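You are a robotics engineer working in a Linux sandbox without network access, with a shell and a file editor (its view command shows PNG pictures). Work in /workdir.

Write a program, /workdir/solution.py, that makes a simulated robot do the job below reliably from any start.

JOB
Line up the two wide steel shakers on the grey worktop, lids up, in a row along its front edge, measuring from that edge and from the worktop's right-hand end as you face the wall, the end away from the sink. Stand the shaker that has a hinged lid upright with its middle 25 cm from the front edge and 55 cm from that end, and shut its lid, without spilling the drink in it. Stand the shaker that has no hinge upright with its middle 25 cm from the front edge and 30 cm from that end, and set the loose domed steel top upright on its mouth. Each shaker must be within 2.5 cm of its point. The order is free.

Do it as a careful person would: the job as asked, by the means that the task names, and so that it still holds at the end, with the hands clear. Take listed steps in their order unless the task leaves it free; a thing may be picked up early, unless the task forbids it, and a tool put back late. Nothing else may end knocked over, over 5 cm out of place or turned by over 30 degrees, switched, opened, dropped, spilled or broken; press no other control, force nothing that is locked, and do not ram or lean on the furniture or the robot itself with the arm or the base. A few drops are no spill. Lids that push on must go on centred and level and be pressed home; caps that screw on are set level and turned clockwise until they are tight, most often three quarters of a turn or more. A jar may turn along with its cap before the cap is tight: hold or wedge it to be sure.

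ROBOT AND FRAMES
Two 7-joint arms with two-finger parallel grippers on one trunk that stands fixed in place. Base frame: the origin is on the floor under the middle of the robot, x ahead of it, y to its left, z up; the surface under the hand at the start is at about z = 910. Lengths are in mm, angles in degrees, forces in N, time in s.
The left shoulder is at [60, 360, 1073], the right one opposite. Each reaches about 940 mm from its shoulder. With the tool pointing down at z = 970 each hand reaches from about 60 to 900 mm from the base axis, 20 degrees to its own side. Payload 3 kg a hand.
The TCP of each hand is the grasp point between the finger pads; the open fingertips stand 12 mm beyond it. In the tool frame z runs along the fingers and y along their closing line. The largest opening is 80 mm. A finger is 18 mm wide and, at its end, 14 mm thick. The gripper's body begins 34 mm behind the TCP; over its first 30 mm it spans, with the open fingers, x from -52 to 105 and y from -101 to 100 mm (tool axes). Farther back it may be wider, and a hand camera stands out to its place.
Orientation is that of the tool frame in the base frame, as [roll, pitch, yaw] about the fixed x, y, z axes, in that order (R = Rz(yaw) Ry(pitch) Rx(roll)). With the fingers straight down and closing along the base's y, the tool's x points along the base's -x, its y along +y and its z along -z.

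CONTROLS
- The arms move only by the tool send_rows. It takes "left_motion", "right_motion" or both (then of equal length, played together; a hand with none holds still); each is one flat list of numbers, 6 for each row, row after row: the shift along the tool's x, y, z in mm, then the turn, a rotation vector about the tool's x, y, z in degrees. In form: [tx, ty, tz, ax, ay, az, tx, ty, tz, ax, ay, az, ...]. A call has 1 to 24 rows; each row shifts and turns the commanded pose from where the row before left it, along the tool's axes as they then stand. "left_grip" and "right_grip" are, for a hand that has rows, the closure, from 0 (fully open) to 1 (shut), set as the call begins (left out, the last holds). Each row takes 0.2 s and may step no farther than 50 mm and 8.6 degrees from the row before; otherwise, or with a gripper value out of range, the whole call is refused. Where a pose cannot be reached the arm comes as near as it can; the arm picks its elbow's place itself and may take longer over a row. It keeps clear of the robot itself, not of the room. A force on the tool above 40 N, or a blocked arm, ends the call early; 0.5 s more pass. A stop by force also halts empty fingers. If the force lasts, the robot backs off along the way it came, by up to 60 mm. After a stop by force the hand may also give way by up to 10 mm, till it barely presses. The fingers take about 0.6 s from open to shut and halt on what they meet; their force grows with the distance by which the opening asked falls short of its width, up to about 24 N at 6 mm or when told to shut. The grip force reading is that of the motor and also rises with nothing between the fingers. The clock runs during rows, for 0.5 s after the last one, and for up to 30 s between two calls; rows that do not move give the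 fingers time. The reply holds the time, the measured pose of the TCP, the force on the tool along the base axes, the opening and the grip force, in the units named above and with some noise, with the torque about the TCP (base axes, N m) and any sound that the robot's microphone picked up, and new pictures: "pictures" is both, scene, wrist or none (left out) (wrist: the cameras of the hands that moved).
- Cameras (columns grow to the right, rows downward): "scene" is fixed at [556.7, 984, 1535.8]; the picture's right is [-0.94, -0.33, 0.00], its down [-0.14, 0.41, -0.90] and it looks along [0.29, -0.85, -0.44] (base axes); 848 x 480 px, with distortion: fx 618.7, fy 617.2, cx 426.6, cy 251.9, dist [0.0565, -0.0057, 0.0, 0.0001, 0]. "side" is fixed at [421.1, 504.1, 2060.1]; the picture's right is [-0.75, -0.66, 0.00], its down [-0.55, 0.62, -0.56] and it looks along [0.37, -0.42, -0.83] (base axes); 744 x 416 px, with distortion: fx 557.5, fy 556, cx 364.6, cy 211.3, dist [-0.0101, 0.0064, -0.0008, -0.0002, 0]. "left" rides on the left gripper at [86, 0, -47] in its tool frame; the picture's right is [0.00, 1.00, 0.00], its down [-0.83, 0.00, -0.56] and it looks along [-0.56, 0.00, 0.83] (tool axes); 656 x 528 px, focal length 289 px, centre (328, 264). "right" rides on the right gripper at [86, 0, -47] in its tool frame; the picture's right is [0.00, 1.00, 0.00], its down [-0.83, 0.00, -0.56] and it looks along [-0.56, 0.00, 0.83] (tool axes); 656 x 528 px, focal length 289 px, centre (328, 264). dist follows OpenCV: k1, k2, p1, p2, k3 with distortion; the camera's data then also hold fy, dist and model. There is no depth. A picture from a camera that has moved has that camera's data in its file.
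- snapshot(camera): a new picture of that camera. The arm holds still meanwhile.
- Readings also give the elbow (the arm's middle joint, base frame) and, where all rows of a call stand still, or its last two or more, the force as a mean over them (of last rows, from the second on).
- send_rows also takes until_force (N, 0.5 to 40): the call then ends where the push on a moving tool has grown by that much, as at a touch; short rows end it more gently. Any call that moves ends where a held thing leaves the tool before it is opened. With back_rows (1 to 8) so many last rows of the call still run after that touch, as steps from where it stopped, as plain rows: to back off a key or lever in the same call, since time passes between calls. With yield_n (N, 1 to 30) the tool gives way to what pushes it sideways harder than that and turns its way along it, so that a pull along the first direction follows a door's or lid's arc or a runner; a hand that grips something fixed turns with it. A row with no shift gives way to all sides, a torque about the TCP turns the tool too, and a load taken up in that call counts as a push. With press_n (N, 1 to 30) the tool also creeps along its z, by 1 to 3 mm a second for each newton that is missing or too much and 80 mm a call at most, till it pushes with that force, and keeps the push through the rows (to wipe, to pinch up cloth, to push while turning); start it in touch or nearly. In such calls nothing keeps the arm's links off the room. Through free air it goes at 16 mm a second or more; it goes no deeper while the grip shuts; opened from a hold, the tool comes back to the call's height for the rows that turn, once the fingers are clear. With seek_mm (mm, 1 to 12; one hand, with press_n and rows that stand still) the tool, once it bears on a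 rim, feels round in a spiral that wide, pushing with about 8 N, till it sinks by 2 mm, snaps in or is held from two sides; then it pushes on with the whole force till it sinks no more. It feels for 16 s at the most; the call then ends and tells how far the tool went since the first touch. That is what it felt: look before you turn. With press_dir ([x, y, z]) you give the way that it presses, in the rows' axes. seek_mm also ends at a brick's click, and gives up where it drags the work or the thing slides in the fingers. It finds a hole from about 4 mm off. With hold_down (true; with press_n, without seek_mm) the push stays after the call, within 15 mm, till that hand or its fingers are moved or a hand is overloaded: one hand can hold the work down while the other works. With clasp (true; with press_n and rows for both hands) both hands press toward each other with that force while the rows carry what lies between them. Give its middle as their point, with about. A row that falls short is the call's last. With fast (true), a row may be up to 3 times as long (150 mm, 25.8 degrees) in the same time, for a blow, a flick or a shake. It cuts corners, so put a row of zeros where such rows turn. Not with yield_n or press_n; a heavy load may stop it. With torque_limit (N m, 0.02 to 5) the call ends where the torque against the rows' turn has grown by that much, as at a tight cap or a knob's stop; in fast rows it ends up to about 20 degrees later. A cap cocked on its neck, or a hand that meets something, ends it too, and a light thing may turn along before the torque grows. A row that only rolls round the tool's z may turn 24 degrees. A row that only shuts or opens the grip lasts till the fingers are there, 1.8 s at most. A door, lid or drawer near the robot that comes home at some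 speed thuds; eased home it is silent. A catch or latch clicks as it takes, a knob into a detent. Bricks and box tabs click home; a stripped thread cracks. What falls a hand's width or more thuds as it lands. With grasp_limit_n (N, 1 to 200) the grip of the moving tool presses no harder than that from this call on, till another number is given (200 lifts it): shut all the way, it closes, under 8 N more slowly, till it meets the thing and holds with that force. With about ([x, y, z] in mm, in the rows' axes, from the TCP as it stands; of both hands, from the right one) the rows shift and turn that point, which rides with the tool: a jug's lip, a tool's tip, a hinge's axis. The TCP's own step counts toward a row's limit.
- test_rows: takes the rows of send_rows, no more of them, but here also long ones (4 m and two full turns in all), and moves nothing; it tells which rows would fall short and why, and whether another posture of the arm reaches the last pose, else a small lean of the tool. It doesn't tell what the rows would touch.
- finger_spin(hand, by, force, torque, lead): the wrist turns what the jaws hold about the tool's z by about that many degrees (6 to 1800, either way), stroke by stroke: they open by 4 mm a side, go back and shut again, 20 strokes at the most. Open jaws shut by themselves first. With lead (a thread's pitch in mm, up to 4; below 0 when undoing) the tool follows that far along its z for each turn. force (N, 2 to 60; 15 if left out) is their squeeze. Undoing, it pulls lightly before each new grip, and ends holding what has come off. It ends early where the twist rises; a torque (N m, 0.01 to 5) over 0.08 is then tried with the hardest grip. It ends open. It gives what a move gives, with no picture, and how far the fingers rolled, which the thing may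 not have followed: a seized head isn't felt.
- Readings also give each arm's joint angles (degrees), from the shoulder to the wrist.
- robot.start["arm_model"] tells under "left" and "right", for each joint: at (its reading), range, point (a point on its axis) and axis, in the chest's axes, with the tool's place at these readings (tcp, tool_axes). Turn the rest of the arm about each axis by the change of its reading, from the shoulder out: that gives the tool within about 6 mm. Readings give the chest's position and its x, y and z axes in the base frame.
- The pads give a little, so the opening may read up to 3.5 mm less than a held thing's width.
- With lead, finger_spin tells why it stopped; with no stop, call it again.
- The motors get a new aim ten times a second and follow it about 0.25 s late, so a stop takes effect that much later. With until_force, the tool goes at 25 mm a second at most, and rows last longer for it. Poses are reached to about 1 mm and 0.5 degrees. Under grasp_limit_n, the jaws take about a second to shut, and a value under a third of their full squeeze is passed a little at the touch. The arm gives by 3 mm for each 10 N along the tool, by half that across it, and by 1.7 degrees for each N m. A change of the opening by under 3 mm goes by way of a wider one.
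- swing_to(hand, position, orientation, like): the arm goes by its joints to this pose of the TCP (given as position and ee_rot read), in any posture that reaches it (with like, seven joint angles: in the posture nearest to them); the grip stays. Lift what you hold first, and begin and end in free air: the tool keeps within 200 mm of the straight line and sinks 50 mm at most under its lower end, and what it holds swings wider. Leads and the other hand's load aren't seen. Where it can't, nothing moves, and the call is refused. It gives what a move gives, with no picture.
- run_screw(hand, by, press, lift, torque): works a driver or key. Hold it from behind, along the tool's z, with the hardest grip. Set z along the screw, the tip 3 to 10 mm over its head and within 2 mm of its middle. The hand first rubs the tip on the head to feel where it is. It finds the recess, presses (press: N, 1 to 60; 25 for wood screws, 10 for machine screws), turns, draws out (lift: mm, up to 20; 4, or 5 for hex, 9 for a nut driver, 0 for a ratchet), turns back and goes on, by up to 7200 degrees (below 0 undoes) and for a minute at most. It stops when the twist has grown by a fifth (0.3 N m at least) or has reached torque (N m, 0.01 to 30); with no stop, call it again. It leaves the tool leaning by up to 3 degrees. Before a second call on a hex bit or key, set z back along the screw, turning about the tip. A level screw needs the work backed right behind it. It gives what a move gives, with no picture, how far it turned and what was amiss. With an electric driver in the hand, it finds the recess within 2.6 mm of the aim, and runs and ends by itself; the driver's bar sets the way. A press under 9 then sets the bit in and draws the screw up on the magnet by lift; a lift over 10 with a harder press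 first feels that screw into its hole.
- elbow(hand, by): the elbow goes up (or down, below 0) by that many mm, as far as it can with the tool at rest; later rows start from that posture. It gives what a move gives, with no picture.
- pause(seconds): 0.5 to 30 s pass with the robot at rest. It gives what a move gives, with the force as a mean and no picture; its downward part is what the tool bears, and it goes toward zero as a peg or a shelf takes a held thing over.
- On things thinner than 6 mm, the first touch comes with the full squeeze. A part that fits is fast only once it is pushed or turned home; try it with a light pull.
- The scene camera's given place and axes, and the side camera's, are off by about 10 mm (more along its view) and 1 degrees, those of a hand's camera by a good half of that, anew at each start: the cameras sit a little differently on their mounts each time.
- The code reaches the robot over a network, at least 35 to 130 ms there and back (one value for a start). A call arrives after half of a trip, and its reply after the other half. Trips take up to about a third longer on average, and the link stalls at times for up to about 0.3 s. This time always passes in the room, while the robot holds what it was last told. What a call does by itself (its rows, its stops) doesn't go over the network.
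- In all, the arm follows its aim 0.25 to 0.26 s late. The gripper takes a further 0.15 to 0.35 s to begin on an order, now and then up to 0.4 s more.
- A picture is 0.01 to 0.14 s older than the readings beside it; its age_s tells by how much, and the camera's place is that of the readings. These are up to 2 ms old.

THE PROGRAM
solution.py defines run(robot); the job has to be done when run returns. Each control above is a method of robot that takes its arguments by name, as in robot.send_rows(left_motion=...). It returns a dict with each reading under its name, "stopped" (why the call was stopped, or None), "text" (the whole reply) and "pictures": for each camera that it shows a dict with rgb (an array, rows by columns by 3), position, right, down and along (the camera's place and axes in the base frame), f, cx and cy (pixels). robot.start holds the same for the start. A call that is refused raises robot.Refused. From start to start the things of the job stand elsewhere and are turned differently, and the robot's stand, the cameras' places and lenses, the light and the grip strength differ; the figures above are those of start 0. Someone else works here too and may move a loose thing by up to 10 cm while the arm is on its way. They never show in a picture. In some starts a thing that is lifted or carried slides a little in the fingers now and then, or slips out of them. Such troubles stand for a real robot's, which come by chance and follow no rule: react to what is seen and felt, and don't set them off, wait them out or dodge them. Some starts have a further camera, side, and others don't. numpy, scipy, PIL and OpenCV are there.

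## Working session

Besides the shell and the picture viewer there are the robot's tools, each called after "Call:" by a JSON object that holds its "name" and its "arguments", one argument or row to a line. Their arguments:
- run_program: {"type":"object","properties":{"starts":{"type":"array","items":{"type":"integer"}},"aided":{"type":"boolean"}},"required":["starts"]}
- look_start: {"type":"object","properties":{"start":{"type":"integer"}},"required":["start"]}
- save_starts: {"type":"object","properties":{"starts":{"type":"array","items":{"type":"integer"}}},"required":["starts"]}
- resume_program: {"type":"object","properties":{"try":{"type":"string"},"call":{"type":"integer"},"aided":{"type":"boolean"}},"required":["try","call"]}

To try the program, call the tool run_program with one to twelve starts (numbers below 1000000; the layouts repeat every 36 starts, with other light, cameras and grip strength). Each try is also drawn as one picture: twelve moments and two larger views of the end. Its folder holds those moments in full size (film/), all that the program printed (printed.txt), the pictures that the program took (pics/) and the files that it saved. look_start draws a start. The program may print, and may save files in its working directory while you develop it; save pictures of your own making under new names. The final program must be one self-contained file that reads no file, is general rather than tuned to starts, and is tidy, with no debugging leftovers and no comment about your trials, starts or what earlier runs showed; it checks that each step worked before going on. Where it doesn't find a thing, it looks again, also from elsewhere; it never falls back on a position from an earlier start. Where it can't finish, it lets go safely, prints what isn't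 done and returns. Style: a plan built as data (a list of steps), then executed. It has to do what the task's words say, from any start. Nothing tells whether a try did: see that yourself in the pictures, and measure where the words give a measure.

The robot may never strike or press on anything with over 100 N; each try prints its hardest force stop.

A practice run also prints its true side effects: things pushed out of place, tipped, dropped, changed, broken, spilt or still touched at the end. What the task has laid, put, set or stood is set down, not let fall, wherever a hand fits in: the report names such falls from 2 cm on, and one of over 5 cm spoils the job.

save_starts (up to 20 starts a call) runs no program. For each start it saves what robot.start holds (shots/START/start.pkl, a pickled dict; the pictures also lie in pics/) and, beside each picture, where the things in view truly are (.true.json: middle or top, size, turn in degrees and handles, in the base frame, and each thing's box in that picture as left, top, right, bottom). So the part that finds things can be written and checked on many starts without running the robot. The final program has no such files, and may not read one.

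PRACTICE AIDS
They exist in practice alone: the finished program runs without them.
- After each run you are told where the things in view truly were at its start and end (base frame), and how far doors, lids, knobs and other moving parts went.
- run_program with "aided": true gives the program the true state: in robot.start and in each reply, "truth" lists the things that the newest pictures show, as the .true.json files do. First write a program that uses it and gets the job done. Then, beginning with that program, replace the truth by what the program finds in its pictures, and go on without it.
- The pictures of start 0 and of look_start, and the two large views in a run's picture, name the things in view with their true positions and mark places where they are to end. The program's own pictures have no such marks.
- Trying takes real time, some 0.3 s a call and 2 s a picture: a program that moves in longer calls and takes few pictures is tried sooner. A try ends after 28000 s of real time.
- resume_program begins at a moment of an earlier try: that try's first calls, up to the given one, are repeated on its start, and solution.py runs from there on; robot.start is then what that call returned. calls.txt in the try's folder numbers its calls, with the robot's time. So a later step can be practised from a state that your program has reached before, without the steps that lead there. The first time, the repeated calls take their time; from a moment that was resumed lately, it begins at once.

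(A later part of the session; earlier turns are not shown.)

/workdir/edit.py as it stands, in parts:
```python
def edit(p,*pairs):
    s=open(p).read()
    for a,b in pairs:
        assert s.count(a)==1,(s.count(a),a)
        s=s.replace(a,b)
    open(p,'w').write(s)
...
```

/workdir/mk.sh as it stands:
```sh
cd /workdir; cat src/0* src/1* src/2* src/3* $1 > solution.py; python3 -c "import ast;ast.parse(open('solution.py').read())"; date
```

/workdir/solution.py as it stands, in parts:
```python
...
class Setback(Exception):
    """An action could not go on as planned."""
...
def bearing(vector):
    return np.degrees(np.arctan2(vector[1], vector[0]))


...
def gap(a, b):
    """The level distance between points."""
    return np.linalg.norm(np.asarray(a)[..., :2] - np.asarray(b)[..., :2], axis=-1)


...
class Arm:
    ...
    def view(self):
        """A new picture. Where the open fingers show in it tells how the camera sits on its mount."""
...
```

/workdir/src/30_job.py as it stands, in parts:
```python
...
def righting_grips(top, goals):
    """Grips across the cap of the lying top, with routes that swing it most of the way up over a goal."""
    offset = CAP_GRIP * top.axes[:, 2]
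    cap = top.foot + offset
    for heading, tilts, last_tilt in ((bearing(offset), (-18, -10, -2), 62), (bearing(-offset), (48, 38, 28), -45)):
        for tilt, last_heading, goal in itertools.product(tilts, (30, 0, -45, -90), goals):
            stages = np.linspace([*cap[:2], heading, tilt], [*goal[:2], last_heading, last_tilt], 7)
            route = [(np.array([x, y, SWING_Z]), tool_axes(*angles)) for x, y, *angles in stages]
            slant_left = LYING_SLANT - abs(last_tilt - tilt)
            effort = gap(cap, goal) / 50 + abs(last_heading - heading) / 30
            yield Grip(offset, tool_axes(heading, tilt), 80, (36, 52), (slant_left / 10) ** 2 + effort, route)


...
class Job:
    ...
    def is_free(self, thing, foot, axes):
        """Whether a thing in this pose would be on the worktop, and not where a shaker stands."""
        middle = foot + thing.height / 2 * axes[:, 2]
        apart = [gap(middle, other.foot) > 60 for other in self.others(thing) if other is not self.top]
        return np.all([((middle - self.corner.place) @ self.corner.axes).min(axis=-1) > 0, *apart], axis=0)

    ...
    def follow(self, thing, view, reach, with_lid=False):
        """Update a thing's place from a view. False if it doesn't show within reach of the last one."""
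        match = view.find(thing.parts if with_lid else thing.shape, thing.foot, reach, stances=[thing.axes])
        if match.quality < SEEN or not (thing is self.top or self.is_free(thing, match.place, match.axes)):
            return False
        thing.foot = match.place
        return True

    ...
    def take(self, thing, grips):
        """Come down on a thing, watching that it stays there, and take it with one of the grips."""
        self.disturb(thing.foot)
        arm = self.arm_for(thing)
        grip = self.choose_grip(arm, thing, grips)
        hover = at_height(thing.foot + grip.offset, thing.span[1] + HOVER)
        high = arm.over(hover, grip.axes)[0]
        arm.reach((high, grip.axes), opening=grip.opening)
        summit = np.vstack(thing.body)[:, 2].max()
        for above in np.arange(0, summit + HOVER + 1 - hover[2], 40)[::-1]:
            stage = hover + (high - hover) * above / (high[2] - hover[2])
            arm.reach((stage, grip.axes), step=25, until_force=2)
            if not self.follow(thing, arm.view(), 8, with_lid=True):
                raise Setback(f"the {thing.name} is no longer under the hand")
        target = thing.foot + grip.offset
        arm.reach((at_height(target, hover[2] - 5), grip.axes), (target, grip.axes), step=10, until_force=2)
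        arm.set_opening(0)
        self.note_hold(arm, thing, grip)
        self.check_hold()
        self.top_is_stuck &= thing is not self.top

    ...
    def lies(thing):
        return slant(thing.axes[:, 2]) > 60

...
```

```bash
cd /workdir && cat src/10_vision.py
```

```text
# ---------------------------------------------------------------------------- seeing

Match = namedtuple("Match", "quality place axes")
NO_MATCH = Match(-1, None, None)
SEEN = 0.42
WELL_SEEN = 0.55


class View:
    """A hand camera's picture with its edges."""

    def __init__(self, picture, eye_error=0.0):
        self.eye = np.array(picture["position"], float) - eye_error
        self.axes = np.array([picture[key] for key in ("right", "down", "along")], float)
        self.focal = float(picture["f"])
        self.centre = np.array([picture["cx"], picture["cy"]], float) - 0.5
        rgb = np.asarray(picture["rgb"], np.float32)
        self.colour = np.log(cv2.GaussianBlur(rgb, (0, 0), 0.8) + 12)
        grey = self.colour.mean(axis=2)
        gx, gy = (cv2.Scharr(grey, cv2.CV_32F, *order) / 32 for order in ((1, 0), (0, 1)))
        self.slope = np.dstack([gx, gy])
        xx, yy, xy = (cv2.GaussianBlur(a * b, (0, 0), 1.2) for a, b in ((gx, gx), (gy, gy), (gx, gy)))
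        self.noise = float(np.sqrt(np.median(xx + yy))) + 1e-4
        strength = xx + yy + (3 * self.noise) ** 2
        self.grain = np.dstack([(xx - yy) / strength, 2 * xy / strength])
        self.clear = np.zeros(grey.shape, np.uint8)
        self.clear[3:-3, 3:-3] = 1

    def project(self, points):
        local = (points - self.eye) @ self.axes.T
        return self.focal * local[..., :2] / np.maximum(local[..., 2:], 5.0) + self.centre

    def hide(self, parts):
        """Leave out what lies behind these parts."""
        for part in parts:
            cv2.fillConvexPoly(self.clear, cv2.convexHull(self.project(part).astype(np.int32)), 0)

    def pixels(self, uv):
        """Rows and columns of picture points, and which of them are in clear sight."""
        rows = np.clip(np.rint(uv[..., 1]), 0, self.clear.shape[0] - 1).astype(int)
        columns = np.clip(np.rint(uv[..., 0]), 0, self.clear.shape[1] - 1).astype(int)
        return rows, columns, self.clear[rows, columns]

    def outline(self, parts, count=48):
        """Points on the unhidden outlines of the parts, and their normals in the picture."""
        points, normals, nearer = [], [], []
        for part in sorted(parts, key=lambda cloud: np.linalg.norm(cloud.mean(axis=0) - self.eye)):
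            uv = self.project(part)
            loop = cv2.convexHull(uv.astype(np.float32), returnPoints=False).ravel()
            loop = np.r_[loop, loop[0]]
            sides = np.diff(uv[loop], axis=0)
            lengths = np.linalg.norm(sides, axis=1) + 1e-9
            outward = np.c_[sides[:, 1], -sides[:, 0]] / lengths[:, None]
            run = np.r_[0, np.cumsum(lengths)]
            samples = count if len(part) > 8 else count // 3
            spots = (np.arange(samples) + 0.5) * run[-1] / samples
            i = np.searchsorted(run, spots) - 1
            share = ((spots - run[i]) / lengths[i])[:, None]
            found = (1 - share) * part[loop[i]] + share * part[loop[i + 1]]
            shown = np.ones(samples, bool)
            for cover, reach in nearer:
                shown &= (self.project(found) @ cover.T - reach).max(axis=1) > 2.0
            points.append(found[shown])
            normals.append(outward[i][shown])
            nearer.append((outward, (outward * uv[loop[:-1]]).sum(axis=1)))
        return np.vstack(points), np.vstack(normals)

    def agreement(self, points, normals):
        """How well the picture's edges run along an outline, and the share of it in sight."""
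        rows, columns, clear = self.pixels(self.project(points))
        double = np.c_[normals[:, 0] ** 2 - normals[:, 1] ** 2, 2 * normals[:, 0] * normals[:, 1]]
        along = (self.grain[rows, columns] * double).sum(axis=-1)
        return (along * clear).mean(axis=-1), clear.mean(axis=-1)

    def match(self, parts):
        score, seen = self.agreement(*self.outline(parts))
        return score / max(seen, 0.5)

    def sweep(self, parts, xs, ys, cell):
        """The agreement and the share in sight for parts shifted to each place of a level grid."""
        score, seen = np.zeros((2, len(xs), len(ys)))
        for i, j in itertools.product(range(0, len(xs), cell), range(0, len(ys), cell)):
            x, y = np.meshgrid(xs[i:i + cell], ys[j:j + cell], indexing="ij")
            shifts = np.dstack([x, y, np.zeros_like(x)])
            middle = shifts.mean(axis=(0, 1))
            points, normals = self.outline(posed(parts, middle))
            score[i:i + cell, j:j + cell], seen[i:i + cell, j:j + cell] = self.agreement(
                points + (shifts - middle)[:, :, None], normals)
        return score, seen

    def edge_offsets(self, points, normals, reach):
        """How far along each normal the nearest good edge lies, in pixels, and its weight."""
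        steps = spread(reach + 2, 0.25)
        uv = self.project(points)
        line = (uv[:, None] + steps[:, None] * normals[:, None]).astype(np.float32)
        slope = cv2.remap(self.slope, line[..., 0], line[..., 1], cv2.INTER_LINEAR)
        across = ndimage.gaussian_filter1d(np.abs((slope * normals[:, None]).sum(axis=-1)), 3.5, axis=1)
        peak = (across == ndimage.maximum_filter1d(across, 3, axis=1)) & (np.abs(steps) <= reach)
        quality = peak * across / (across + 3 * self.noise)
        best = (quality * np.exp(-0.5 * (steps / reach) ** 2)).argmax(axis=1)
        return steps[best], quality[np.arange(len(best)), best] * self.pixels(uv)[2]

    def fit(self, parts, place, axes, shifts, pivots=()):
        """Refine a pose by shifts along, and turns about, the given directions."""
        for reach in (5.0, 4.0, 3.0, 2.0, 2.0):
            points, normals = self.outline(posed(parts, place, axes), 120)
            offsets, trust = self.edge_offsets(points, normals, reach)
            moves = list(shifts) + [np.radians(np.cross(pivot, points - place)) for pivot in pivots]
            uv = self.project(points)
            effect = np.array([((self.project(points + move) - uv) * normals).sum(axis=1) for move in moves])
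            change = np.zeros(len(moves))
            for _ in range(5):
                weight = trust / (1 + ((offsets - change @ effect) / (reach / 3)) ** 2)
                change = np.linalg.solve((effect * weight) @ effect.T + 0.05 * np.eye(len(moves)),
                                         (effect * weight) @ offsets)
            place = place + change[:len(shifts)] @ shifts
            for pivot, angle in zip(pivots, change[len(shifts):]):
                axes = turn(pivot, angle) @ axes
        return Match(self.match(posed(parts, place, axes)), place, axes)

    def find(self, parts, near, reach, rises=(0,), stances=(UPRIGHT,), pivots=()):
        """The best match within a level reach of a place, over the given rises and stances."""
        distance = np.linalg.norm(np.vstack(posed(parts, near, stances[0])) - self.eye, axis=1).min()
        xs, ys = (c + spread(reach, 3 * max(distance, 70) / self.focal) for c in near[:2])
        best = Match(-1, near, stances[0])
        for rise, axes in itertools.product(rises, stances):
            score, seen = self.sweep(posed(parts, (near[2] + rise) * UP, axes), xs, ys, 17)
            score /= np.maximum(seen, 0.5)
            i, j = np.unravel_index(score.argmax(), score.shape)
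            if score[i, j] > best.quality:
                best = Match(score[i, j], np.array([xs[i], ys[j], near[2] + rise]), axes)
        return self.fit(parts, best.place, best.axes, np.eye(3)[:3 if len(rises) > 1 else 2], pivots)


def match_map(views, parts, xs, ys):
    """For each place of a level grid, how well all views together show the parts there."""
    total, sight = 0.0, 0.0
    for view in views:
        score, seen = view.sweep(parts, xs, ys, 10)
        total = total + ndimage.maximum_filter(score, 3)
        sight = sight + seen
    return total / (sight + 0.5)


def find_raised_lid(view, foot):
    """The bearing of the hinge and how far the lid stands open, or None if no raised lid shows."""
    def match(pose):
        return view.match(posed(lid_shape(*pose), foot))

    rough = sorted(itertools.product(range(-180, 180, 5), (50, 62, 74, 86, 100, 108, 114, 120)), key=match)
    best = max(((hinge + a, min(opening + b, 120)) for hinge, opening in rough[-3:]
                for a in spread(3, 1.5) for b in spread(6, 2)), key=match)
    return best if match(best) > SEEN else None


def find_corner(views):
    """The worktop's front right corner, with axes that point inward, leftward and up."""
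    depth, width = np.arange(380, 1000, 2.0), np.arange(-800, 300, 2.0)
    best = NO_MATCH
    for heading in spread(8, 0.5):
        grid = depth[:, None, None] * level(heading) + width[:, None] * level(heading + 90) + WORKTOP_Z * UP
        steps, sight = np.zeros((2, 2, len(depth), len(width)), np.float32)
        for view in views:
            uv = view.project(grid).astype(np.float32)
            flat = cv2.remap(view.colour, uv[..., 0], uv[..., 1], cv2.INTER_LINEAR)
            clear = ndimage.minimum_filter(view.pixels(uv)[2], 9)
            for axis in (0, 1):
                kernel = np.array([[1, 1, 1, 0, -1, -1, -1]], np.float32) / 3
                change = cv2.filter2D(flat, -1, kernel if axis else kernel.T)
                size = np.hypot(change.mean(axis=2), 2 * (change[..., 0] - change[..., 2]))
                steps[axis] += clear * size / (size + 0.2)
                sight[axis] += clear
        legs = []
        for axis, count in ((0, 275), (1, 111)):
            leg, seen = (ndimage.uniform_filter1d(a[axis], count, 1 - axis, mode="constant", origin=-(count // 2))
                         for a in (steps, sight))
            legs.append(leg / np.maximum(seen, 0.8))
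        score = np.sqrt(np.maximum(legs[0] * legs[1], 0))
        i, j = np.unravel_index(score.argmax(), score.shape)
        if score[i, j] > best.quality:
            best = Match(score[i, j], grid[i, j], turn(UP, heading))
    return best
```

```bash
cd /workdir && cat src/20_arm.py; cat dev/throw.py; cat th.sh tr.sh; cat edit.py; cat t19.py
```

```text
# ---------------------------------------------------------------------------- the arms

TRAVEL_Z = WORKTOP_Z + 310.0
LOOK_TILT = 34.0
CAMERA = np.array([86.0, 0.0, -47.0])
STILL = np.zeros(6)


def tool_axes(heading, tilt=LOOK_TILT, lean=0.0):
    """Fingers down, tilted toward the heading, with the camera on the far side; lean tips them left."""
    return turn(UP, heading) @ turn([1, 0, 0], lean) @ turn([0, 1, 0], -tilt) @ np.diag([1.0, -1.0, -1.0])


def clearance(position, axes, opening, obstacles):
    """How near the hand in this pose comes to a cloud of points."""
    local = (obstacles[gap(obstacles, position) < 330] - position) @ axes
    boxes = HAND_SHAPE + [block((-10, 10), (-opening / 2 - 22, opening / 2 + 22), (12, -34))]
    return min(np.linalg.norm(local - np.clip(local, box.min(axis=0), box.max(axis=0)), axis=1).min(initial=99)
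               for box in boxes)


def rows_between(start, goal, shares):
    """Rows along the straight line from one pose to another, ending at these shares of the way."""
    spin = Rotation.from_matrix(start[1].T @ goal[1]).as_rotvec()
    shift = start[1].T @ (goal[0] - start[0])
    return [np.r_[Rotation.from_rotvec(-a * spin).apply(shift), np.degrees(spin)] * (b - a)
            for a, b in zip(shares, shares[1:])]


class Arm:
    """One arm with its hand and camera."""

    def __init__(self, robot, hand):
        self.robot, self.hand = robot, hand
        self.reading = robot.start
        self.shoulder = np.add(robot.start["chest position"], robot.start["arm_model"][hand]["point"][1])
        self.outward = 1 if hand == "left" else -1
        self.rest = np.array([560.0, self.shoulder[1] + 40 * self.outward, TRAVEL_Z + 50])
        self.mount_errors = []

    @property
    def position(self):
        return np.array(self.reading[self.hand + "_position"], float)

    @property
    def axes(self):
        return Rotation.from_euler("xyz", self.reading[self.hand + "_ee_rot"], degrees=True).as_matrix()

    @property
    def opening(self):
        return float(self.reading[self.hand + "_gripper_width"])

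    @property
    def roll(self):
        """How far the camera is turned away from the hand's far side."""
        return np.degrees(np.arctan2(self.axes[0, 1], self.axes[0, 0]))

    def spare_reach(self, position, axes):
        """How much farther from the shoulder the wrist could go than it does in this pose."""
        flange = position - 207 * axes[:, 2] - self.shoulder
        across = flange - (flange @ axes[:, 2]) * axes[:, 2]
        return 716 - np.linalg.norm(flange - 88 * across / np.linalg.norm(across))

    def within_reach(self, position, axes):
        """The place nearest to this one, toward the shoulder, that the tool can reach."""
        for _ in range(40):
            if self.spare_reach(position, axes) > 12:
                break
            position = position - 8 * level(bearing(position - self.shoulder))
        return position

    def can_follow(self, *poses):
        poses = [(self.position, self.axes), *poses]
        rows = [rows_between(start, goal, (0, 0.5, 1)) for start, goal in zip(poses, poses[1:])]
        return "fall short" not in self.robot.test_rows(**{self.hand + "_motion": np.ravel(rows).tolist()})["text"]

    def send(self, rows, opening=None, **options):
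        """Play the rows. True if nothing stopped them."""
        if opening is not None:
            options[self.hand + "_grip"] = 1 - opening / 80
        for i in range(0, len(rows), 24):
            motion = {self.hand + "_motion": np.ravel(rows[i:i + 24]).tolist()}
            self.reading = self.robot.send_rows(**motion, **options)
            if self.reading["stopped"]:
                return False
        return True

    def move(self, *poses, step=40.0, smooth=False, **options):
        """Go through the poses in rows no longer than step. True if nothing stopped the tool."""
        poses, rows = [(self.position, self.axes), *poses], []
        for start, goal in zip(poses, poses[1:]):
            whole = rows_between(start, goal, (0, 1))[0]
            count = max(np.linalg.norm(whole[:3]) / step, np.linalg.norm(whole[3:]) / min(8.0, step / 3), 1)
            shares = np.linspace(0, 1, int(np.ceil(count * (np.pi / 2 if smooth else 1))) + 1)
            rows += rows_between(start, goal, (1 - np.cos(np.pi * shares)) / 2 if smooth else shares)
        return self.send(rows + [STILL], **options)

    def reach(self, *poses, **options):
        """Go through the poses, and make sure that the tool got there."""
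        if not self.move(*poses, **options):
            raise Setback(f"the {self.hand} hand was {self.reading['stopped']}")
        if np.linalg.norm(self.position - poses[-1][0]) > 12:
            raise Setback(f"the {self.hand} hand fell short")

    def set_opening(self, opening):
        self.send([STILL] * 5, opening=opening)

    def load(self):
        """The weight that hangs on the tool."""
        self.send([STILL] * 4)
        return -self.reading[self.hand + "_mean force"][2]

    def view(self):
        """A new picture. Where the open fingers show in it tells how the camera sits on its mount."""
        picture = self.robot.snapshot(camera=self.hand)["pictures"][self.hand]
        if len(self.mount_errors) < 3 and self.opening > 75 and self.position[2] > TRAVEL_Z - 20:
            fingers = View(picture).find(finger_shape(self.opening), self.position, 16, spread(24, 1.5), [self.axes])
            if fingers.quality > 0.3:
                self.mount_errors.append(self.axes.T @ (fingers.place - self.position))
        view = View(picture, self.axes @ np.median(self.mount_errors or [np.zeros(3)], axis=0))
        view.hide(posed(finger_shape(self.opening, 1.5) + HAND_SHAPE[:1], self.position, self.axes))
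        return view

    def camera_faces_out(self):
        return abs(self.roll) < 120

    def face_camera_out(self):
        """Roll the hand until its camera is on the far side, the way that the last joint allows."""
        roll = self.outward * ((self.outward * self.roll) % 360)
        self.send([np.r_[0, 0, 0, 0, 0, roll / 16]] * 16, opening=80)

    def over(self, position, axes):
        """The pose at travel height from which the tool comes down to a place."""
        return self.within_reach(at_height(position, TRAVEL_Z), axes), axes

    def rise(self):
        """Back out of the things, straight up at first."""
        if self.position[2] < TRAVEL_Z - 10:
            clear = at_height(self.position, min(self.position[2] + 40, TRAVEL_Z))
            self.move((clear, self.axes), self.over(clear, self.axes), step=25)

    def look_down(self, place, z=TRAVEL_Z, heading=0.0):
        """A view from over a place."""
        axes = tool_axes(heading)
        pose = self.within_reach(at_height(place - axes @ CAMERA, z), axes), axes
        self.rise()
        self.reach(*([self.over(*pose), pose] if z < TRAVEL_Z else [pose]), opening=80)
        return self.view()

    def is_parked(self):
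        return np.linalg.norm(self.position - self.rest) < 10

    def park(self):
        if not self.is_parked():
            self.rise()
            self.move((self.rest, tool_axes(0)))

# ======================= practice: let the top fall so that it ends on its side
_put_top_on=Job.put_top_on
_rng=np.random.default_rng()
def _throw(self):
    if getattr(self,'thrown',0)>=3 or getattr(self,'lay',False): return _put_top_on(self)
    self.thrown=getattr(self,'thrown',0)+1
    top=self.top
    self.take(top,self.upright_grips(top,self.seat()))
    arm=self.hold.arm
    place=self.point(_rng.uniform(190,290),_rng.uniform(140,165))+115*UP
    way=_rng.uniform(0,360)
    arm.move((at_height(arm.position,place[2]+80),arm.axes),(place+80*UP,arm.axes),(place+80*UP,tool_axes(0,25)),step=30)
    ax=turn(level(way),60)@tool_axes(0,25)
    place=arm.within_reach(place+(25*UP if slant(-ax[:,2])>70 else 0),ax)
    arm.move((at_height(place,arm.position[2]),ax),step=25); arm.move((place,ax),step=20,until_force=2)
    print('THROW',round(way))
    self.check_hold(); self.let_go()
Job.put_top_on=_throw
_lies=Job.top_is_upright
def _up(self):
    r=_lies(self)
    if not r: self.lay=True
    return r
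Job.top_is_upright=_up
for d in runs/$1_start*; do echo "== $d"; awk '/THROW/{f=1} f' $d/trace.txt | grep -E 'PRINT|follow_top|choose_grip|left the|spot' | sed 's/the force on the tool changed.*/FORCE/; s/  */ /g; s/follow_top //; s/the domed top/T/g; s/domed top //; s/ F \[.* w / w /; s/off \[[^]]*\]//; s/ slant / s/; s/true tilt /tt/; s/choose_grip head/G/' | awk '{k=$2 $3 $4 $5 $6 $7; if(k!=p) print; p=k}' | cut -c1-120 | head -${2:-14}; done
# tr.sh run from to
grep -v ' find ' runs/$1/trace.txt | awk -v a=$2 -v b=$3 '$1>=a && $1<=b' | grep -v ' pic ' | sed 's/the force on the tool changed.*the/FORCE/; s/  */ /g' | cut -c1-190
def edit(p,*pairs):
    s=open(p).read()
    for a,b in pairs:
        assert s.count(a)==1,(s.count(a),a)
        s=s.replace(a,b)
    open(p,'w').write(s)
def between(p,a,b,new):
    s=open(p).read(); i=s.index(a); j=s.index(b,i); open(p,'w').write(s[:i]+new+s[j:])
from vt import *
from mont import mont
import sys
ims=[]
for a in sys.argv[1:]:
    run,t=a.split(':'); L=loadlog('runs/'+run)
    e=min(L,key=lambda e:abs(e['t']-float(t))); v=view_of(e); T=e['T']; parts=[]
    if 'shaker top' in T:
        c=np.array(T['shaker top']['centre']); ax=np.array(T['shaker top']['handles'][0])-c; A=turn(UP,bearing(ax))@turn([0,1,0],104); f=c-46.25*A[:,2]
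        m=v.fit(TOP_SHAPE,f,A,np.eye(3)[:2],[UP]); parts=[posed(TOP_SHAPE,m.place,m.axes)]
        q0=m.quality; im=draw(v,parts)
        if 'cocktail shaker' in T: v.hide(posed(PLAIN_SHAPE,at_height(T['cocktail shaker']['centre'],910)))
        print(a,e['t'],f'q {q0:.2f} hidden {v.match(parts[0]):.2f}',v.agreement(*v.outline(parts[0])))
        ims.append(im)
mont(ims,'pics/z.png',min(3,len(ims)),656,528,1)
```

```bash
cd /workdir && sh th.sh 020 16; cat dev/wrap.py
```

```text
== runs/020_start200
 187.7 PRINT THROW 175
 192.5 PRINT set T on the plain shaker: the fingers don't hold T
 195.0 True [ 737.1 -418.8 910. ] s0.0 ERR [-0.9 -0.8 0.2] tt0 way 0
 198.3 G 0 tilt 34  end [ 780. -199.9 1139. ] 0 34
 218.2 move r 11 [752.2, -347.6, 1105.0] [-180. -25. 0.] w 0.0 stopped in row 11 (right hand): the held thing left the t
 223.6 PRINT THROW 200
 228.2 PRINT set T on the plain shaker: the fingers don't hold T
 230.6 True [ 778.8 -443.4 910. ] s0.0 ERR [-1.2 -1.4 0.2] tt0 way 0
 230.6 G 0 tilt 34  end [ 780. -199.9 1139. ] 0 34
 262.3 PRINT THROW 275
 268.8 True [ 691. -354.6 955.8] s104.0 ERR [-0.6 -2.8 0.6] tt104 way -173
 268.8 G 7 tilt 48  end [ 638. -310. 1005.] -45 45
 308.8 True [ 644.3 -316.8 910. ] s0.0 ERR [-1.7 -0.8 0.2] tt0 way 0
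 311.7 G 0 tilt 34  end [ 779.9 -200.6 1139. ] 0 34
 330.3 move r 17 [645.7, -316.1, 1142.5] [-180. -34. 0.] w 0.1 stopped in row 10 (right hand): the held thing left the t
 334.1 PRINT set T on the plain shaker: the fingers don't hold T
== runs/020_start201
 190.5 PRINT THROW 78
 197.6 True [ 726.9 -297.8 955.8] s104.0 ERR [-1.8 -0. 0.6] tt104 way -9
 197.6 G -9 tilt 10  end [ 828. -313. 1005.] 0 62
 221.0 PRINT have T upright: the right hand was stopped in row 10 (right hand): FORCE
 226.3 True [ 727.2 -299.1 955.8] s104.0 ERR [-2.5 -0.2 1.6] tt104 way -9
 226.3 G -9 tilt 10  end [ 828. -313. 1005.] 0 62
 257.8 True [ 809.8 -315.7 910. ] s0.0 ERR [-2.2 0.3 0.2] tt0 way 0
 260.8 G 0 tilt 34  end [ 828.2 -147.5 1139. ] 0 34
 296.8 True [ 825.6 -145.8 1042. ] s0.0 ERR [-2.4 1.2 0.2] tt0 way 0
 298.2 True [ 825.5 -146. 1042. ] s0.0 ERR [-2.5 1. 0.2] tt0 way 0
== runs/020_start202
 194.0 PRINT THROW 68
 201.1 False [ 642.6 -370.8 910. ] s0.0 ERR [-97.4 -76.8 13.2] tt104 way 0
 209.8 PRINT have room round T: T is not where it was
 229.5 spot None corner [ 530. -550. 910.] 0.75 0.0
 411.5 PRINT Not done: find T
 411.5 PRINT Not done: have room round T
 411.5 PRINT Not done: have T within reach
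 411.5 PRINT Not done: have T upright
 411.5 PRINT Not done: have T out of the plain shaker's way
 411.5 PRINT Not done: set T on the plain shaker
== runs/020_start203
 181.8 PRINT THROW 25
 189.2 True [ 748.2 -293.3 910. ] s0.0 ERR [ 1.2 -3.3 0.2] tt0 way 0
 197.8 G 30 tilt 48  end [ 781.2 -204.6 1139. ] 30 48
 223.5 PRINT THROW 321
 230.2 True [ 860.6 -237.7 955.8] s104.0 ERR [ 1.5 -5.3 0.6] tt104 way 48
 230.2 PRINT have T upright: there is no way to grip T
 233.0 True [ 859.7 -236.8 955.8] s104.0 ERR [ 1. -4.8 0.6] tt104 way 47
 235.6 G 7 tilt 27  end [ 634.6 -39.9 1061. ] 5 27
 272.2 True [ 860.2 -236.4 955.8] s104.0 ERR [ 1.6 -4.3 0.6] tt104 way 47
 272.2 G 9 tilt 34  end [ 739.9 -242.7 978.9] 9 34
 299.3 True [ 688.4 -240.2 955.8] s104.0 ERR [ 1. -4.3 1.6] tt104 way 31
 299.3 G 31 tilt 18  end [ 638. -314. 1005.] 30 62
 333.8 True [ 628.6 -319. 910. ] s0.0 ERR [-0.4 -4. 0.2] tt0 way 0
 337.4 G 13 tilt 27  end [ 788.1 -241.9 1061. ] 15 27
 373.9 True [ 628.9 -318.3 910. ] s0.0 ERR [-0.1 -3.3 0.2] tt0 way 0
 386.3 G 0 tilt 34  end [ 780.5 -208.1 1139. ] 0 34
== runs/020_start204
 174.1 PRINT THROW 28
 181.3 True [ 700.6 -247.8 910. ] s0.0 ERR [ 1.6 -0.8 0.2] tt0 way 0
 189.9 G 0 tilt 34  end [ 781. -155.2 1139. ] 0 34
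 214.3 PRINT THROW 4
 221.2 True [ 726.7 -142.7 955.8] s104.0 ERR [ 2.1 -1.4 0.6] tt104 way 173
 221.2 PRINT have T upright: there is no way to grip T
 230.2 False [ 726.7 -142.7 955.8] s104.0 ERR [ 2.1 -1.4 0.6] tt104 way 173
 238.7 PRINT have room round T: T is not where it was
 259.9 spot [ 722. -142. 955.8] s104.0 ERR [-2.2 1.8 0.6] tt104 corner [ 528. -452. 910.] 0.74 0.0
 291.4 True [ 726. -143.6 955.8] s104.0 ERR [ 1.4 -2.1 0.6] tt104 way 173
 293.6 G 8 tilt 34  end [ 914.6 -222.9 1061. ] 5 34
 327.4 True [ 726.3 -144.2 955.8] s104.0 ERR [ 1.8 -2.6 0.6] tt104 way 173
 327.4 G -7 tilt 48  end [ 638. -262. 1005.] 0 45
 360.2 True [ 647.7 -259. 910. ] s0.0 ERR [ 0.7 -1. 0.2] tt0 way 0
 363.4 G 2 tilt 34  end [ 781.4 -191.1 1061. ] 5 34
 397.1 True [ 647.7 -260. 910. ] s0.0 ERR [ 0.7 -2. 0.2] tt0 way 0
== runs/020_start206
 179.8 PRINT THROW 54
 187.0 True [ 749.8 -263.8 955.8] s104.0 ERR [-0.4 3.5 0.6] tt104 way -4
 187.0 PRINT have T upright: there is no way to grip T
 189.4 True [ 749.4 -264.7 955.8] s104.0 ERR [-0.8 2.6 0.6] tt104 way -3
 191.6 G 7 tilt 27  end [ 634.6 -33.9 1061. ] 5 27
 227.6 True [ 749.7 -264.2 955.8] s104.0 ERR [-0.5 2.6 0.6] tt104 way -4
 227.6 G 8 tilt 20  end [ 635.4 -284.2 971.5] 8 20
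 251.8 True [ 636.4 -283.5 955.8] s104.0 ERR [-0.7 1.3 1.6] tt104 way -0
 251.8 G -0 tilt 18  end [ 638. -308. 1005.] 0 62
 264.7 PRINT have T upright: T is no longer under the hand
 269.8 True [ 636.4 -283. 955.8] s104.0 ERR [-0.7 1.9 1.6] tt104 way -0
 269.8 G -0 tilt 18  end [ 638. -308. 1005.] 0 62
 282.8 PRINT have T upright: T is no longer under the hand
 287.8 True [ 636.3 -283.2 955.8] s104.0 ERR [-0.8 1.7 1.6] tt104 way -0
 287.8 G -0 tilt 18  end [ 638. -308. 1005.] 0 62
 300.6 PRINT have T upright: T is no longer under the hand
== runs/020_start207
 200.0 PRINT THROW 30
 207.3 True [ 684.3 -369.1 955.8] s104.0 ERR [-0.1 1.4 0.6] tt104 way -50
 207.3 G -50 tilt 18  end [ 639.2 -358.4 1005. ] -45 62
 231.7 move r 23 [639.6, -359.0, 1007.6] [-180. -62. -45.] w 0.1 stopped in row 23 (right hand): the held thing left the
 236.7 PRINT have T upright: the fingers don't hold T
 238.8 True [ 616. -337.3 910. ] s0.0 ERR [-0. 1.7 0.2] tt0 way 0
 241.7 G 0 tilt 34  end [ 779.4 -247.1 1139. ] 0 34
 287.1 True [ 776.7 -247.1 1042. ] s0.0 ERR [-0.3 1.9 0.2] tt0 way 0
 288.5 True [ 777. -247.2 1042. ] s0.0 ERR [-0. 1.8 0.2] tt0 way 0
== runs/020_start209
 201.0 PRINT THROW 85
 208.3 True [ 738.2 -308.1 955.8] s104.0 ERR [-1. -1.3 0.6] tt104 way -4
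 208.3 G -4 tilt 2  end [ 778. -315. 1005.] 0 62
 231.4 PRINT have T upright: the right hand was stopped in row 10 (right hand): FORCE
 236.4 True [ 738.7 -308.1 955.8] s104.0 ERR [-1.5 -1.4 0.6] tt104 way -4
 236.4 G -4 tilt 2  end [ 778. -315. 1005.] 0 62
 253.0 PRINT have T upright: the right hand was stopped in row 10 (right hand): FORCE
 258.0 True [ 738.3 -308. 955.8] s104.0 ERR [-1.9 -1.4 0.6] tt104 way -4
 258.0 G -4 tilt 2  end [ 778. -315. 1005.] 0 62
 274.5 PRINT have T upright: the right hand was stopped in row 9 (right hand): FORCE
 279.5 True [ 737.9 -308.1 955.8] s104.0 ERR [-2.4 -1.6 0.6] tt104 way -4
 279.5 G -4 tilt 2  end [ 778. -315. 1005.] 0 62
 296.1 PRINT have T upright: the right hand was stopped in row 9 (right hand): FORCE
 301.0 True [ 737.9 -307.6 955.8] s104.0 ERR [-2.3 -1.1 0.6] tt104 way -4
 301.0 G -4 tilt 2  end [ 778. -315. 1005.] 0 62
 317.6 PRINT have T upright: the right hand was stopped in row 9 (right hand): FORCE


# ======================= development logging
import pickle, sys
np.set_printoptions(precision=1, suppress=True, linewidth=200)
_run = run
def run(robot):
    log=[]; trace=open('trace.txt','w'); S={'truth':{}, 't':0}
    def note(*a): print(f"{S['t']:6.1f}",*a,file=trace,flush=True)
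    def keep(r):
        if 't' in r: S['t']=r['t']
        for t in r.get('truth',[]) or []: S['truth'][t['name']]=t
    class R:
        def __getattr__(s,n): return getattr(robot,n)
        def send_rows(s,**k):
            r=robot.send_rows(**k); S['t']=r['t']; h='left' if 'left_motion' in k else 'right'
            note('   ',sys._getframe(2).f_code.co_name,h[0],len(k[h+'_motion'])//6,r[h+'_position'],np.round(r[h+'_ee_rot']),'F',r[h+'_wrist_force'],'T',r[h+'_ft_torque'],'w',r[h+'_gripper_width'],(r['stopped'] or '')[:90],[r[x] for x in r if 'hear' in x or 'sound' in x] or '')
            return r
        def snapshot(s,camera):
            r=robot.snapshot(camera=camera); keep(r); p=dict(r['pictures'][camera]); p['rgb']=cv2.imencode('.png',p['rgb'])[1]
            a=getattr(S['job'],camera); log.append(dict(tag=sys._getframe(2).f_code.co_name,pic=p,truth=r.get('truth',[]),tcp=a.position,axes=a.axes,opening=a.opening,hand=camera,t=S['t']))
            note('  pic',len(log)-1,camera); return r
    N={'plain shaker':'cocktail shaker','hinged shaker':'steel shaker','domed top':'shaker top'}
    def err(th):
        t=S['truth'].get(N[th.name])
        if th.foot is None: return f'{th.name} None'
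        o=f"{th.name} {th.foot} slant {slant(th.axes[:,2]):.1f}"
        if t: o+=f" ERR {th.foot+th.axes[:,2]*th.height/2-t['centre']} true tilt {t.get('tilt')}"
        if th.lid: o+=f" lid {np.array(th.lid)} true {S['truth'].get('shaker lid',{}).get('now')}"
        return o
    def spy(cls,name,after):
        f=getattr(cls,name)
        def g(self,*a,**k):
            r=f(self,*a,**k); note(name,after(self,r,*a)); return r
        setattr(cls,name,g)
    init=Job.__init__
    def _init(self,r): S['job']=self; init(self,r)
    Job.__init__=_init
    spy(View,'find',lambda s,r,parts,near,reach,*a:f"reach {reach} q {r.quality:.2f} {r.place} slant {slant(r.axes[:,2]):.1f}")
    spy(Job,'follow',lambda s,r,th,*a:f"{r} {err(th)}")
    spy(Job,'follow_top',lambda s,r,*a:f"{r} {err(s.top)} way {bearing(s.top.axes[:,2]):.0f}")
    spy(Job,'spot',lambda s,r,th,*a:f"{err(th)} corner {s.corner.place} {s.corner.quality:.2f} {bearing(s.corner.axes[:,0])}")
    spy(Arm,'load',lambda s,r:f'{r:.2f}')
    _fc=find_corner
    def fc(v):
        r=_fc(v); note('corner',r.place,f'{r.quality:.2f}',bearing(r.axes[:,0])); return r
    globals()['find_corner']=fc
    spy(Job,'choose_grip',lambda s,r,*a:f"head {bearing(r.axes[:,0]):.0f} tilt {slant(-r.axes[:,2]):.0f} off {r.offset} end {r.route[-1][0]} {bearing(r.route[-1][1][:,1])+90:.0f} {slant(-r.route[-1][1][:,2]):.0f}")
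    spy(Job,'see_top_and_mouth',lambda s,r,*a:f"{r} {err(s.top)}")
    spy(Job,'follow_lid',lambda s,r,*a:f"{r} {err(s.hinged)} {s.lid_pressed}")
    _p=print
    globals()['print']=lambda *a,**k:_p(*a,**k) if k else (_p(*a),note('PRINT',*a))
    try: _run(R())
    finally:
        for e in log: e['err']=np.median(getattr(S['job'],e['hand']).mount_errors or [np.zeros(3)],axis=0)
        pickle.dump(log,open('log.pkl','wb'))
```

```bash
cd /workdir && python3 - <<'E'
from edit import *
edit('src/30_job.py',
 ("gap(middle, other.foot) > 60 for other","gap(middle, other.foot) > 50 for other"),
 ("(bearing(offset), (-18, -10, -2), 62)","(bearing(offset), (-20, -15), 62)"),
 ("            if not self.follow(thing, arm.view(), 8, with_lid=True):\n                raise Setback(f\"the {thing.name} is no longer under the hand\")",
  "            if not (self.lies(thing) or self.follow(thing, arm.view(), 8, with_lid=True)):\n                raise Setback(f\"the {thing.name} is no longer under the hand\")"))
E
sh mk.sh "dev/throw.py dev/wrap.py"; python3 -c "import ast;ast.parse(open('solution.py').read())"; ls runs/017_start205; cat brief.sh; sh brief.sh 017 | head -80
```

```text
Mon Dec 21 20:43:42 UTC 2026
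calls.txt
film
film.png
pics
printed.txt
solution.py
# brief.sh RUN : key events of each try
for d in runs/$1_start*; do echo "== $d: $(grep -E 'PRINT|choose_grip|left the tool|see_top|corner \[' $d/trace.txt | grep -v spot | sed 's/  */ /g; s/off \[.*//; s/domed top \[[^]]*\]//; s/ F \[.* w / w /; s/choose_grip head/G/; s/tilt //; s/see_top_and_mouth/TM/; s/ERR.*//; s/corner \[\(.*\) 910. *\]/K \1/' | cut -c1-110 | tr '\n' '|')"; done
== runs/017_start200: 
== runs/017_start201: 
== runs/017_start202: 
== runs/017_start203: 
== runs/017_start204: 
== runs/017_start205: 
== runs/017_start206: 
== runs/017_start207: 
== runs/017_start208: 
== runs/017_start209: 
== runs/017_start210: 
== runs/017_start211: grep: runs/017_start200/trace.txt: No such file or directory
grep: runs/017_start201/trace.txt: No such file or directory
grep: runs/017_start202/trace.txt: No such file or directory
grep: runs/017_start203/trace.txt: No such file or directory
grep: runs/017_start204/trace.txt: No such file or directory
grep: runs/017_start205/trace.txt: No such file or directory
grep: runs/017_start206/trace.txt: No such file or directory
grep: runs/017_start207/trace.txt: No such file or directory
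grep: runs/017_start208/trace.txt: No such file or directory
grep: runs/017_start209/trace.txt: No such file or directory
grep: runs/017_start210/trace.txt: No such file or directory
grep: runs/017_start211/trace.txt: No such file or directory
```

Call:
{"name": "run_program", "arguments": {
  "starts": [201,202,206,209,204,207],
  "aided": true
}}

```text
start 201: the program ran to its end; ended at 395 s after 181 calls; force stops 0; side effects: none; picture: runs/021_start201/film.png
truly, at the start (base frame, mm): steel shaker middle [922.0, 250.0, 993.0], turned 0.0 degrees; right back bar worktop top [888.0, 67.0, 910.0], turned -90.0 degrees; shaker lid middle [922.0, 321.0, 1122.0], turned to 115.2 degrees (shut 0.0, open 120.0); cocktail shaker middle [758.0, -37.0, 981.0], turned 49.0 degrees; shaker top middle [802.0, -300.0, 956.0], turned 0.0 degrees
truly, at the end (base frame, mm): steel shaker middle [831.0, 102.0, 993.0], turned -4.0 degrees; right back bar worktop top [888.0, 67.0, 910.0], turned -90.0 degrees; shaker lid middle [831.0, 101.0, 1080.0], turned to -0.0 degrees (shut 0.0, open 120.0); cocktail shaker middle [830.0, -150.0, 981.0], turned 51.0 degrees; shaker top middle [829.0, -149.0, 1088.0], turned 8.0 degrees
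truly, parts that move: shaker lid turns from 0 (shut) to 120 (open) degrees: 115.2 at the start, -0 to 116 on the way, -0 at the end; spray bottle trigger turns from 0 (shut) to 20 (open) degrees: -0 at the start, -0 to -0 on the way, -0 at the end
THROW 304
set the domed top on the plain shaker: there is no way to grip the domed top
THROW 131

start 202: the program ran to its end; ended at 478 s after 195 calls; force stops 0; side effects: none; picture: runs/021_start202/film.png
truly, at the start (base frame, mm): steel shaker middle [881.0, 150.0, 993.0], turned 0.0 degrees; right back bar worktop top [838.0, -33.0, 910.0], turned -90.0 degrees; shaker lid middle [881.0, 221.0, 1122.0], turned to 115.2 degrees (shut 0.0, open 120.0); cocktail shaker middle [741.0, -119.0, 981.0], turned -105.0 degrees; shaker top middle [761.0, -400.0, 956.0], turned 0.0 degrees
truly, at the end (base frame, mm): steel shaker middle [785.0, 2.0, 993.0], turned -7.0 degrees; right back bar worktop top [838.0, -33.0, 910.0], turned -90.0 degrees; shaker lid middle [785.0, 1.0, 1080.0], turned to -0.0 degrees (shut 0.0, open 120.0); cocktail shaker middle [783.0, -248.0, 981.0], turned -105.0 degrees; shaker top middle [782.0, -248.0, 1088.0], turned -2.0 degrees
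truly, parts that move: shaker lid turns from 0 (shut) to 120 (open) degrees: 115.2 at the start, -0 to 116 on the way, -0 at the end; spray bottle trigger turns from 0 (shut) to 20 (open) degrees: -0 at the start, -0 to -0 on the way, -0 at the end; back bar cupboard door turns from 0 (shut) to 94 (open) degrees: 0 at the start, 0 to 0 on the way, 0 at the end
THROW 244
THROW 185
THROW 83
have the domed top upright: there is no way to grip the domed top

start 206: the program ran to its end; ended at 310 s after 141 calls; force stops 0; side effects: none; picture: runs/021_start206/film.png
truly, at the start (base frame, mm): steel shaker middle [897.0, 200.0, 993.0], turned 0.0 degrees; right back bar worktop top [838.0, 17.0, 910.0], turned -90.0 degrees; shaker lid middle [897.0, 271.0, 1122.0], turned to 115.2 degrees (shut 0.0, open 120.0); cocktail shaker middle [801.0, -63.0, 981.0], turned 162.0 degrees; shaker top middle [848.0, -358.0, 956.0], turned -180.0 degrees
truly, at the end (base frame, mm): steel shaker middle [780.0, 52.0, 993.0], turned -3.0 degrees; right back bar worktop top [838.0, 17.0, 910.0], turned -90.0 degrees; shaker lid middle [780.0, 50.0, 1080.0], turned to -0.0 degrees (shut 0.0, open 120.0); cocktail shaker middle [780.0, -192.0, 981.0], turned 167.0 degrees; shaker top middle [779.0, -192.0, 1088.0], turned -87.0 degrees
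truly, parts that move: shaker lid turns from 0 (shut) to 120 (open) degrees: 115.2 at the start, -0 to 115.2 on the way, -0 at the end; spray bottle trigger turns from 0 (shut) to 20 (open) degrees: -0 at the start, -0 to -0 on the way, -0 at the end; glasswasher start button slides from 0 (shut) to 2 (open) mm: -0 at the start, -0 to -0 on the way, -0 at the end; back bar cupboard door turns from 0 (shut) to 94 (open) degrees: 0 at the start, 0 to 0 on the way, 0 at the end
set the domed top on the plain shaker: the domed top is no longer under the hand
THROW 29

start 209: the program ran to its end; ended at 401 s after 139 calls; force stops 0; side effects: cocktail shaker lid on the floor; picture: runs/021_start209/film.png
truly, at the start (base frame, mm): steel shaker middle [899.0, 250.0, 993.0], turned 0.0 degrees; right back bar worktop top [838.0, 67.0, 910.0], turned -90.0 degrees; shaker lid middle [899.0, 321.0, 1122.0], turned to 115.2 degrees (shut 0.0, open 120.0); cocktail shaker middle [769.0, -30.0, 981.0], turned -34.0 degrees; shaker top middle [771.0, -289.0, 956.0], turned -122.0 degrees
truly, at the end (base frame, mm): steel shaker middle [783.0, 96.0, 993.0], turned -3.0 degrees; right back bar worktop top [838.0, 67.0, 910.0], turned -90.0 degrees; shaker lid middle [783.0, 95.0, 1080.0], turned to -0.0 degrees (shut 0.0, open 120.0); cocktail shaker middle [781.0, -150.0, 981.0], turned -31.0 degrees; shaker top middle [64.0, -884.0, 34.0], turned 155.0 degrees
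truly, parts that move: shaker lid turns from 0 (shut) to 120 (open) degrees: 115.2 at the start, -0 to 115.8 on the way, -0 at the end; spray bottle trigger turns from 0 (shut) to 20 (open) degrees: -0 at the start, -0 to -0 on the way, -0 at the end
THROW 212
have room round the domed top: the domed top is not where it was
Not done: find the domed top
Not done: have room round the domed top
Not done: have the domed top within reach
Not done: have the domed top upright
Not done: have the domed top out of the plain shaker's way
Not done: set the domed top on the plain shaker

start 204: the program ran to its end; ended at 397 s after 139 calls; force stops 0; side effects: cocktail shaker lid on the floor; cocktail shaker lid was dropped, not set down; picture: runs/021_start204/film.png
truly, at the start (base frame, mm): steel shaker middle [884.0, 250.0, 993.0], turned 0.0 degrees; right back bar worktop top [838.0, 67.0, 910.0], turned -90.0 degrees; shaker lid middle [884.0, 321.0, 1122.0], turned to 115.2 degrees (shut 0.0, open 120.0); cocktail shaker middle [719.0, -32.0, 981.0], turned 154.0 degrees; shaker top middle [761.0, -288.0, 956.0], turned -25.0 degrees
truly, at the end (base frame, mm): steel shaker middle [782.0, 97.0, 993.0], turned -3.0 degrees; right back bar worktop top [838.0, 67.0, 910.0], turned -90.0 degrees; shaker lid middle [781.0, 96.0, 1080.0], turned to -0.0 degrees (shut 0.0, open 120.0); cocktail shaker middle [780.0, -152.0, 981.0], turned 152.0 degrees; shaker top middle [411.0, -493.0, 34.0], turned 130.0 degrees
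truly, parts that move: shaker lid turns from 0 (shut) to 120 (open) degrees: 115.2 at the start, -0 to 115.9 on the way, -0 at the end; spray bottle trigger turns from 0 (shut) to 20 (open) degrees: -0 at the start, -0 to -0 on the way, -0 at the end
THROW 155
have room round the domed top: the domed top is not where it was
Not done: find the domed top
Not done: have room round the domed top
Not done: have the domed top within reach
Not done: have the domed top upright
Not done: have the domed top out of the plain shaker's way
Not done: set the domed top on the plain shaker

start 207: the program ran to its end; ended at 474 s after 202 calls; force stops 0; side effects: none; picture: runs/021_start207/film.png
truly, at the start (base frame, mm): steel shaker middle [860.0, 150.0, 993.0], turned 0.0 degrees; right back bar worktop top [838.0, -33.0, 910.0], turned -90.0 degrees; shaker lid middle [860.0, 221.0, 1122.0], turned to 115.2 degrees (shut 0.0, open 120.0); cocktail shaker middle [770.0, -130.0, 981.0], turned 22.0 degrees; shaker top middle [757.0, -371.0, 956.0], turned -68.0 degrees
truly, at the end (base frame, mm): steel shaker middle [776.0, 1.0, 993.0], turned -1.0 degrees; right back bar worktop top [838.0, -33.0, 910.0], turned -90.0 degrees; shaker lid middle [776.0, -1.0, 1080.0], turned to -0.0 degrees (shut 0.0, open 120.0); cocktail shaker middle [778.0, -245.0, 981.0], turned 26.0 degrees; shaker top middle [779.0, -245.0, 1088.0], turned -75.0 degrees
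truly, parts that move: shaker lid turns from 0 (shut) to 120 (open) degrees: 115.2 at the start, -0 to 115.6 on the way, -0 at the end; spray bottle trigger turns from 0 (shut) to 20 (open) degrees: -0 at the start, -0 to -0 on the way, -0 at the end; back bar cupboard door turns from 0 (shut) to 94 (open) degrees: 0 at the start, 0 to 0 on the way, 0 at the end
THROW 51
have the domed top upright: there is no way to grip the domed top
```

```bash
cd /workdir && sh mk.sh && rm -rf old/src_e && cp -r src old/src_e && awk 'length>120{print FILENAME": "FNR": "length}' solution.py; python3 -m pyflakes solution.py 2>&1 | head; python3 - <<'E'
import re,ast,collections
s=open('solution.py').read()
t=ast.parse(s)
names=set()
for n in ast.walk(t):
    if isinstance(n,(ast.FunctionDef,ast.ClassDef)): names.add(n.name)
    if isinstance(n,ast.Name) and isinstance(n.ctx,ast.Store): names.add(n.id)
    if isinstance(n,ast.Attribute) and isinstance(n.ctx,ast.Store): names.add(n.attr)
    if isinstance(n,ast.arg): names.add(n.arg)
for n in sorted(names):
    c=len(re.findall(r'\b'+re.escape(n)+r'\b',s))
    if c<2: print('once',n)
print(len(s.splitlines()),'lines')
print([l for l in s.splitlines() if '#' in l])
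print([w for w in ('open(','truth','pickle','start0','trial') if w in s])
E
cat mk.sh
```

```text
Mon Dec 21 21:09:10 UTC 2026
python3.13: No module named pyflakes
1037 lines
['# ---------------------------------------------------------------------------- geometry', '# ---------------------------------------------------------------------------- shapes', '# A shape is a list of convex parts, each a cloud of points.', '# The top rests on its side with the cap dipping, and with the middle of its foot at this height.', "# The gripper's face, its body, the camera and the wrist, in tool axes.", '# ---------------------------------------------------------------------------- seeing', '# ---------------------------------------------------------------------------- the arms', '# ---------------------------------------------------------------------------- the job', '    # ------------------------------------------------------------------------ finding things', '    # ------------------------------------------------------------------------ handling things', '    # ------------------------------------------------------------------------ steps and their checks', '# ---------------------------------------------------------------------------- the plan']
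[]
cd /workdir; cat src/0* src/1* src/2* src/3* $1 > solution.py; python3 -c "import ast;ast.parse(open('solution.py').read())"; date
```

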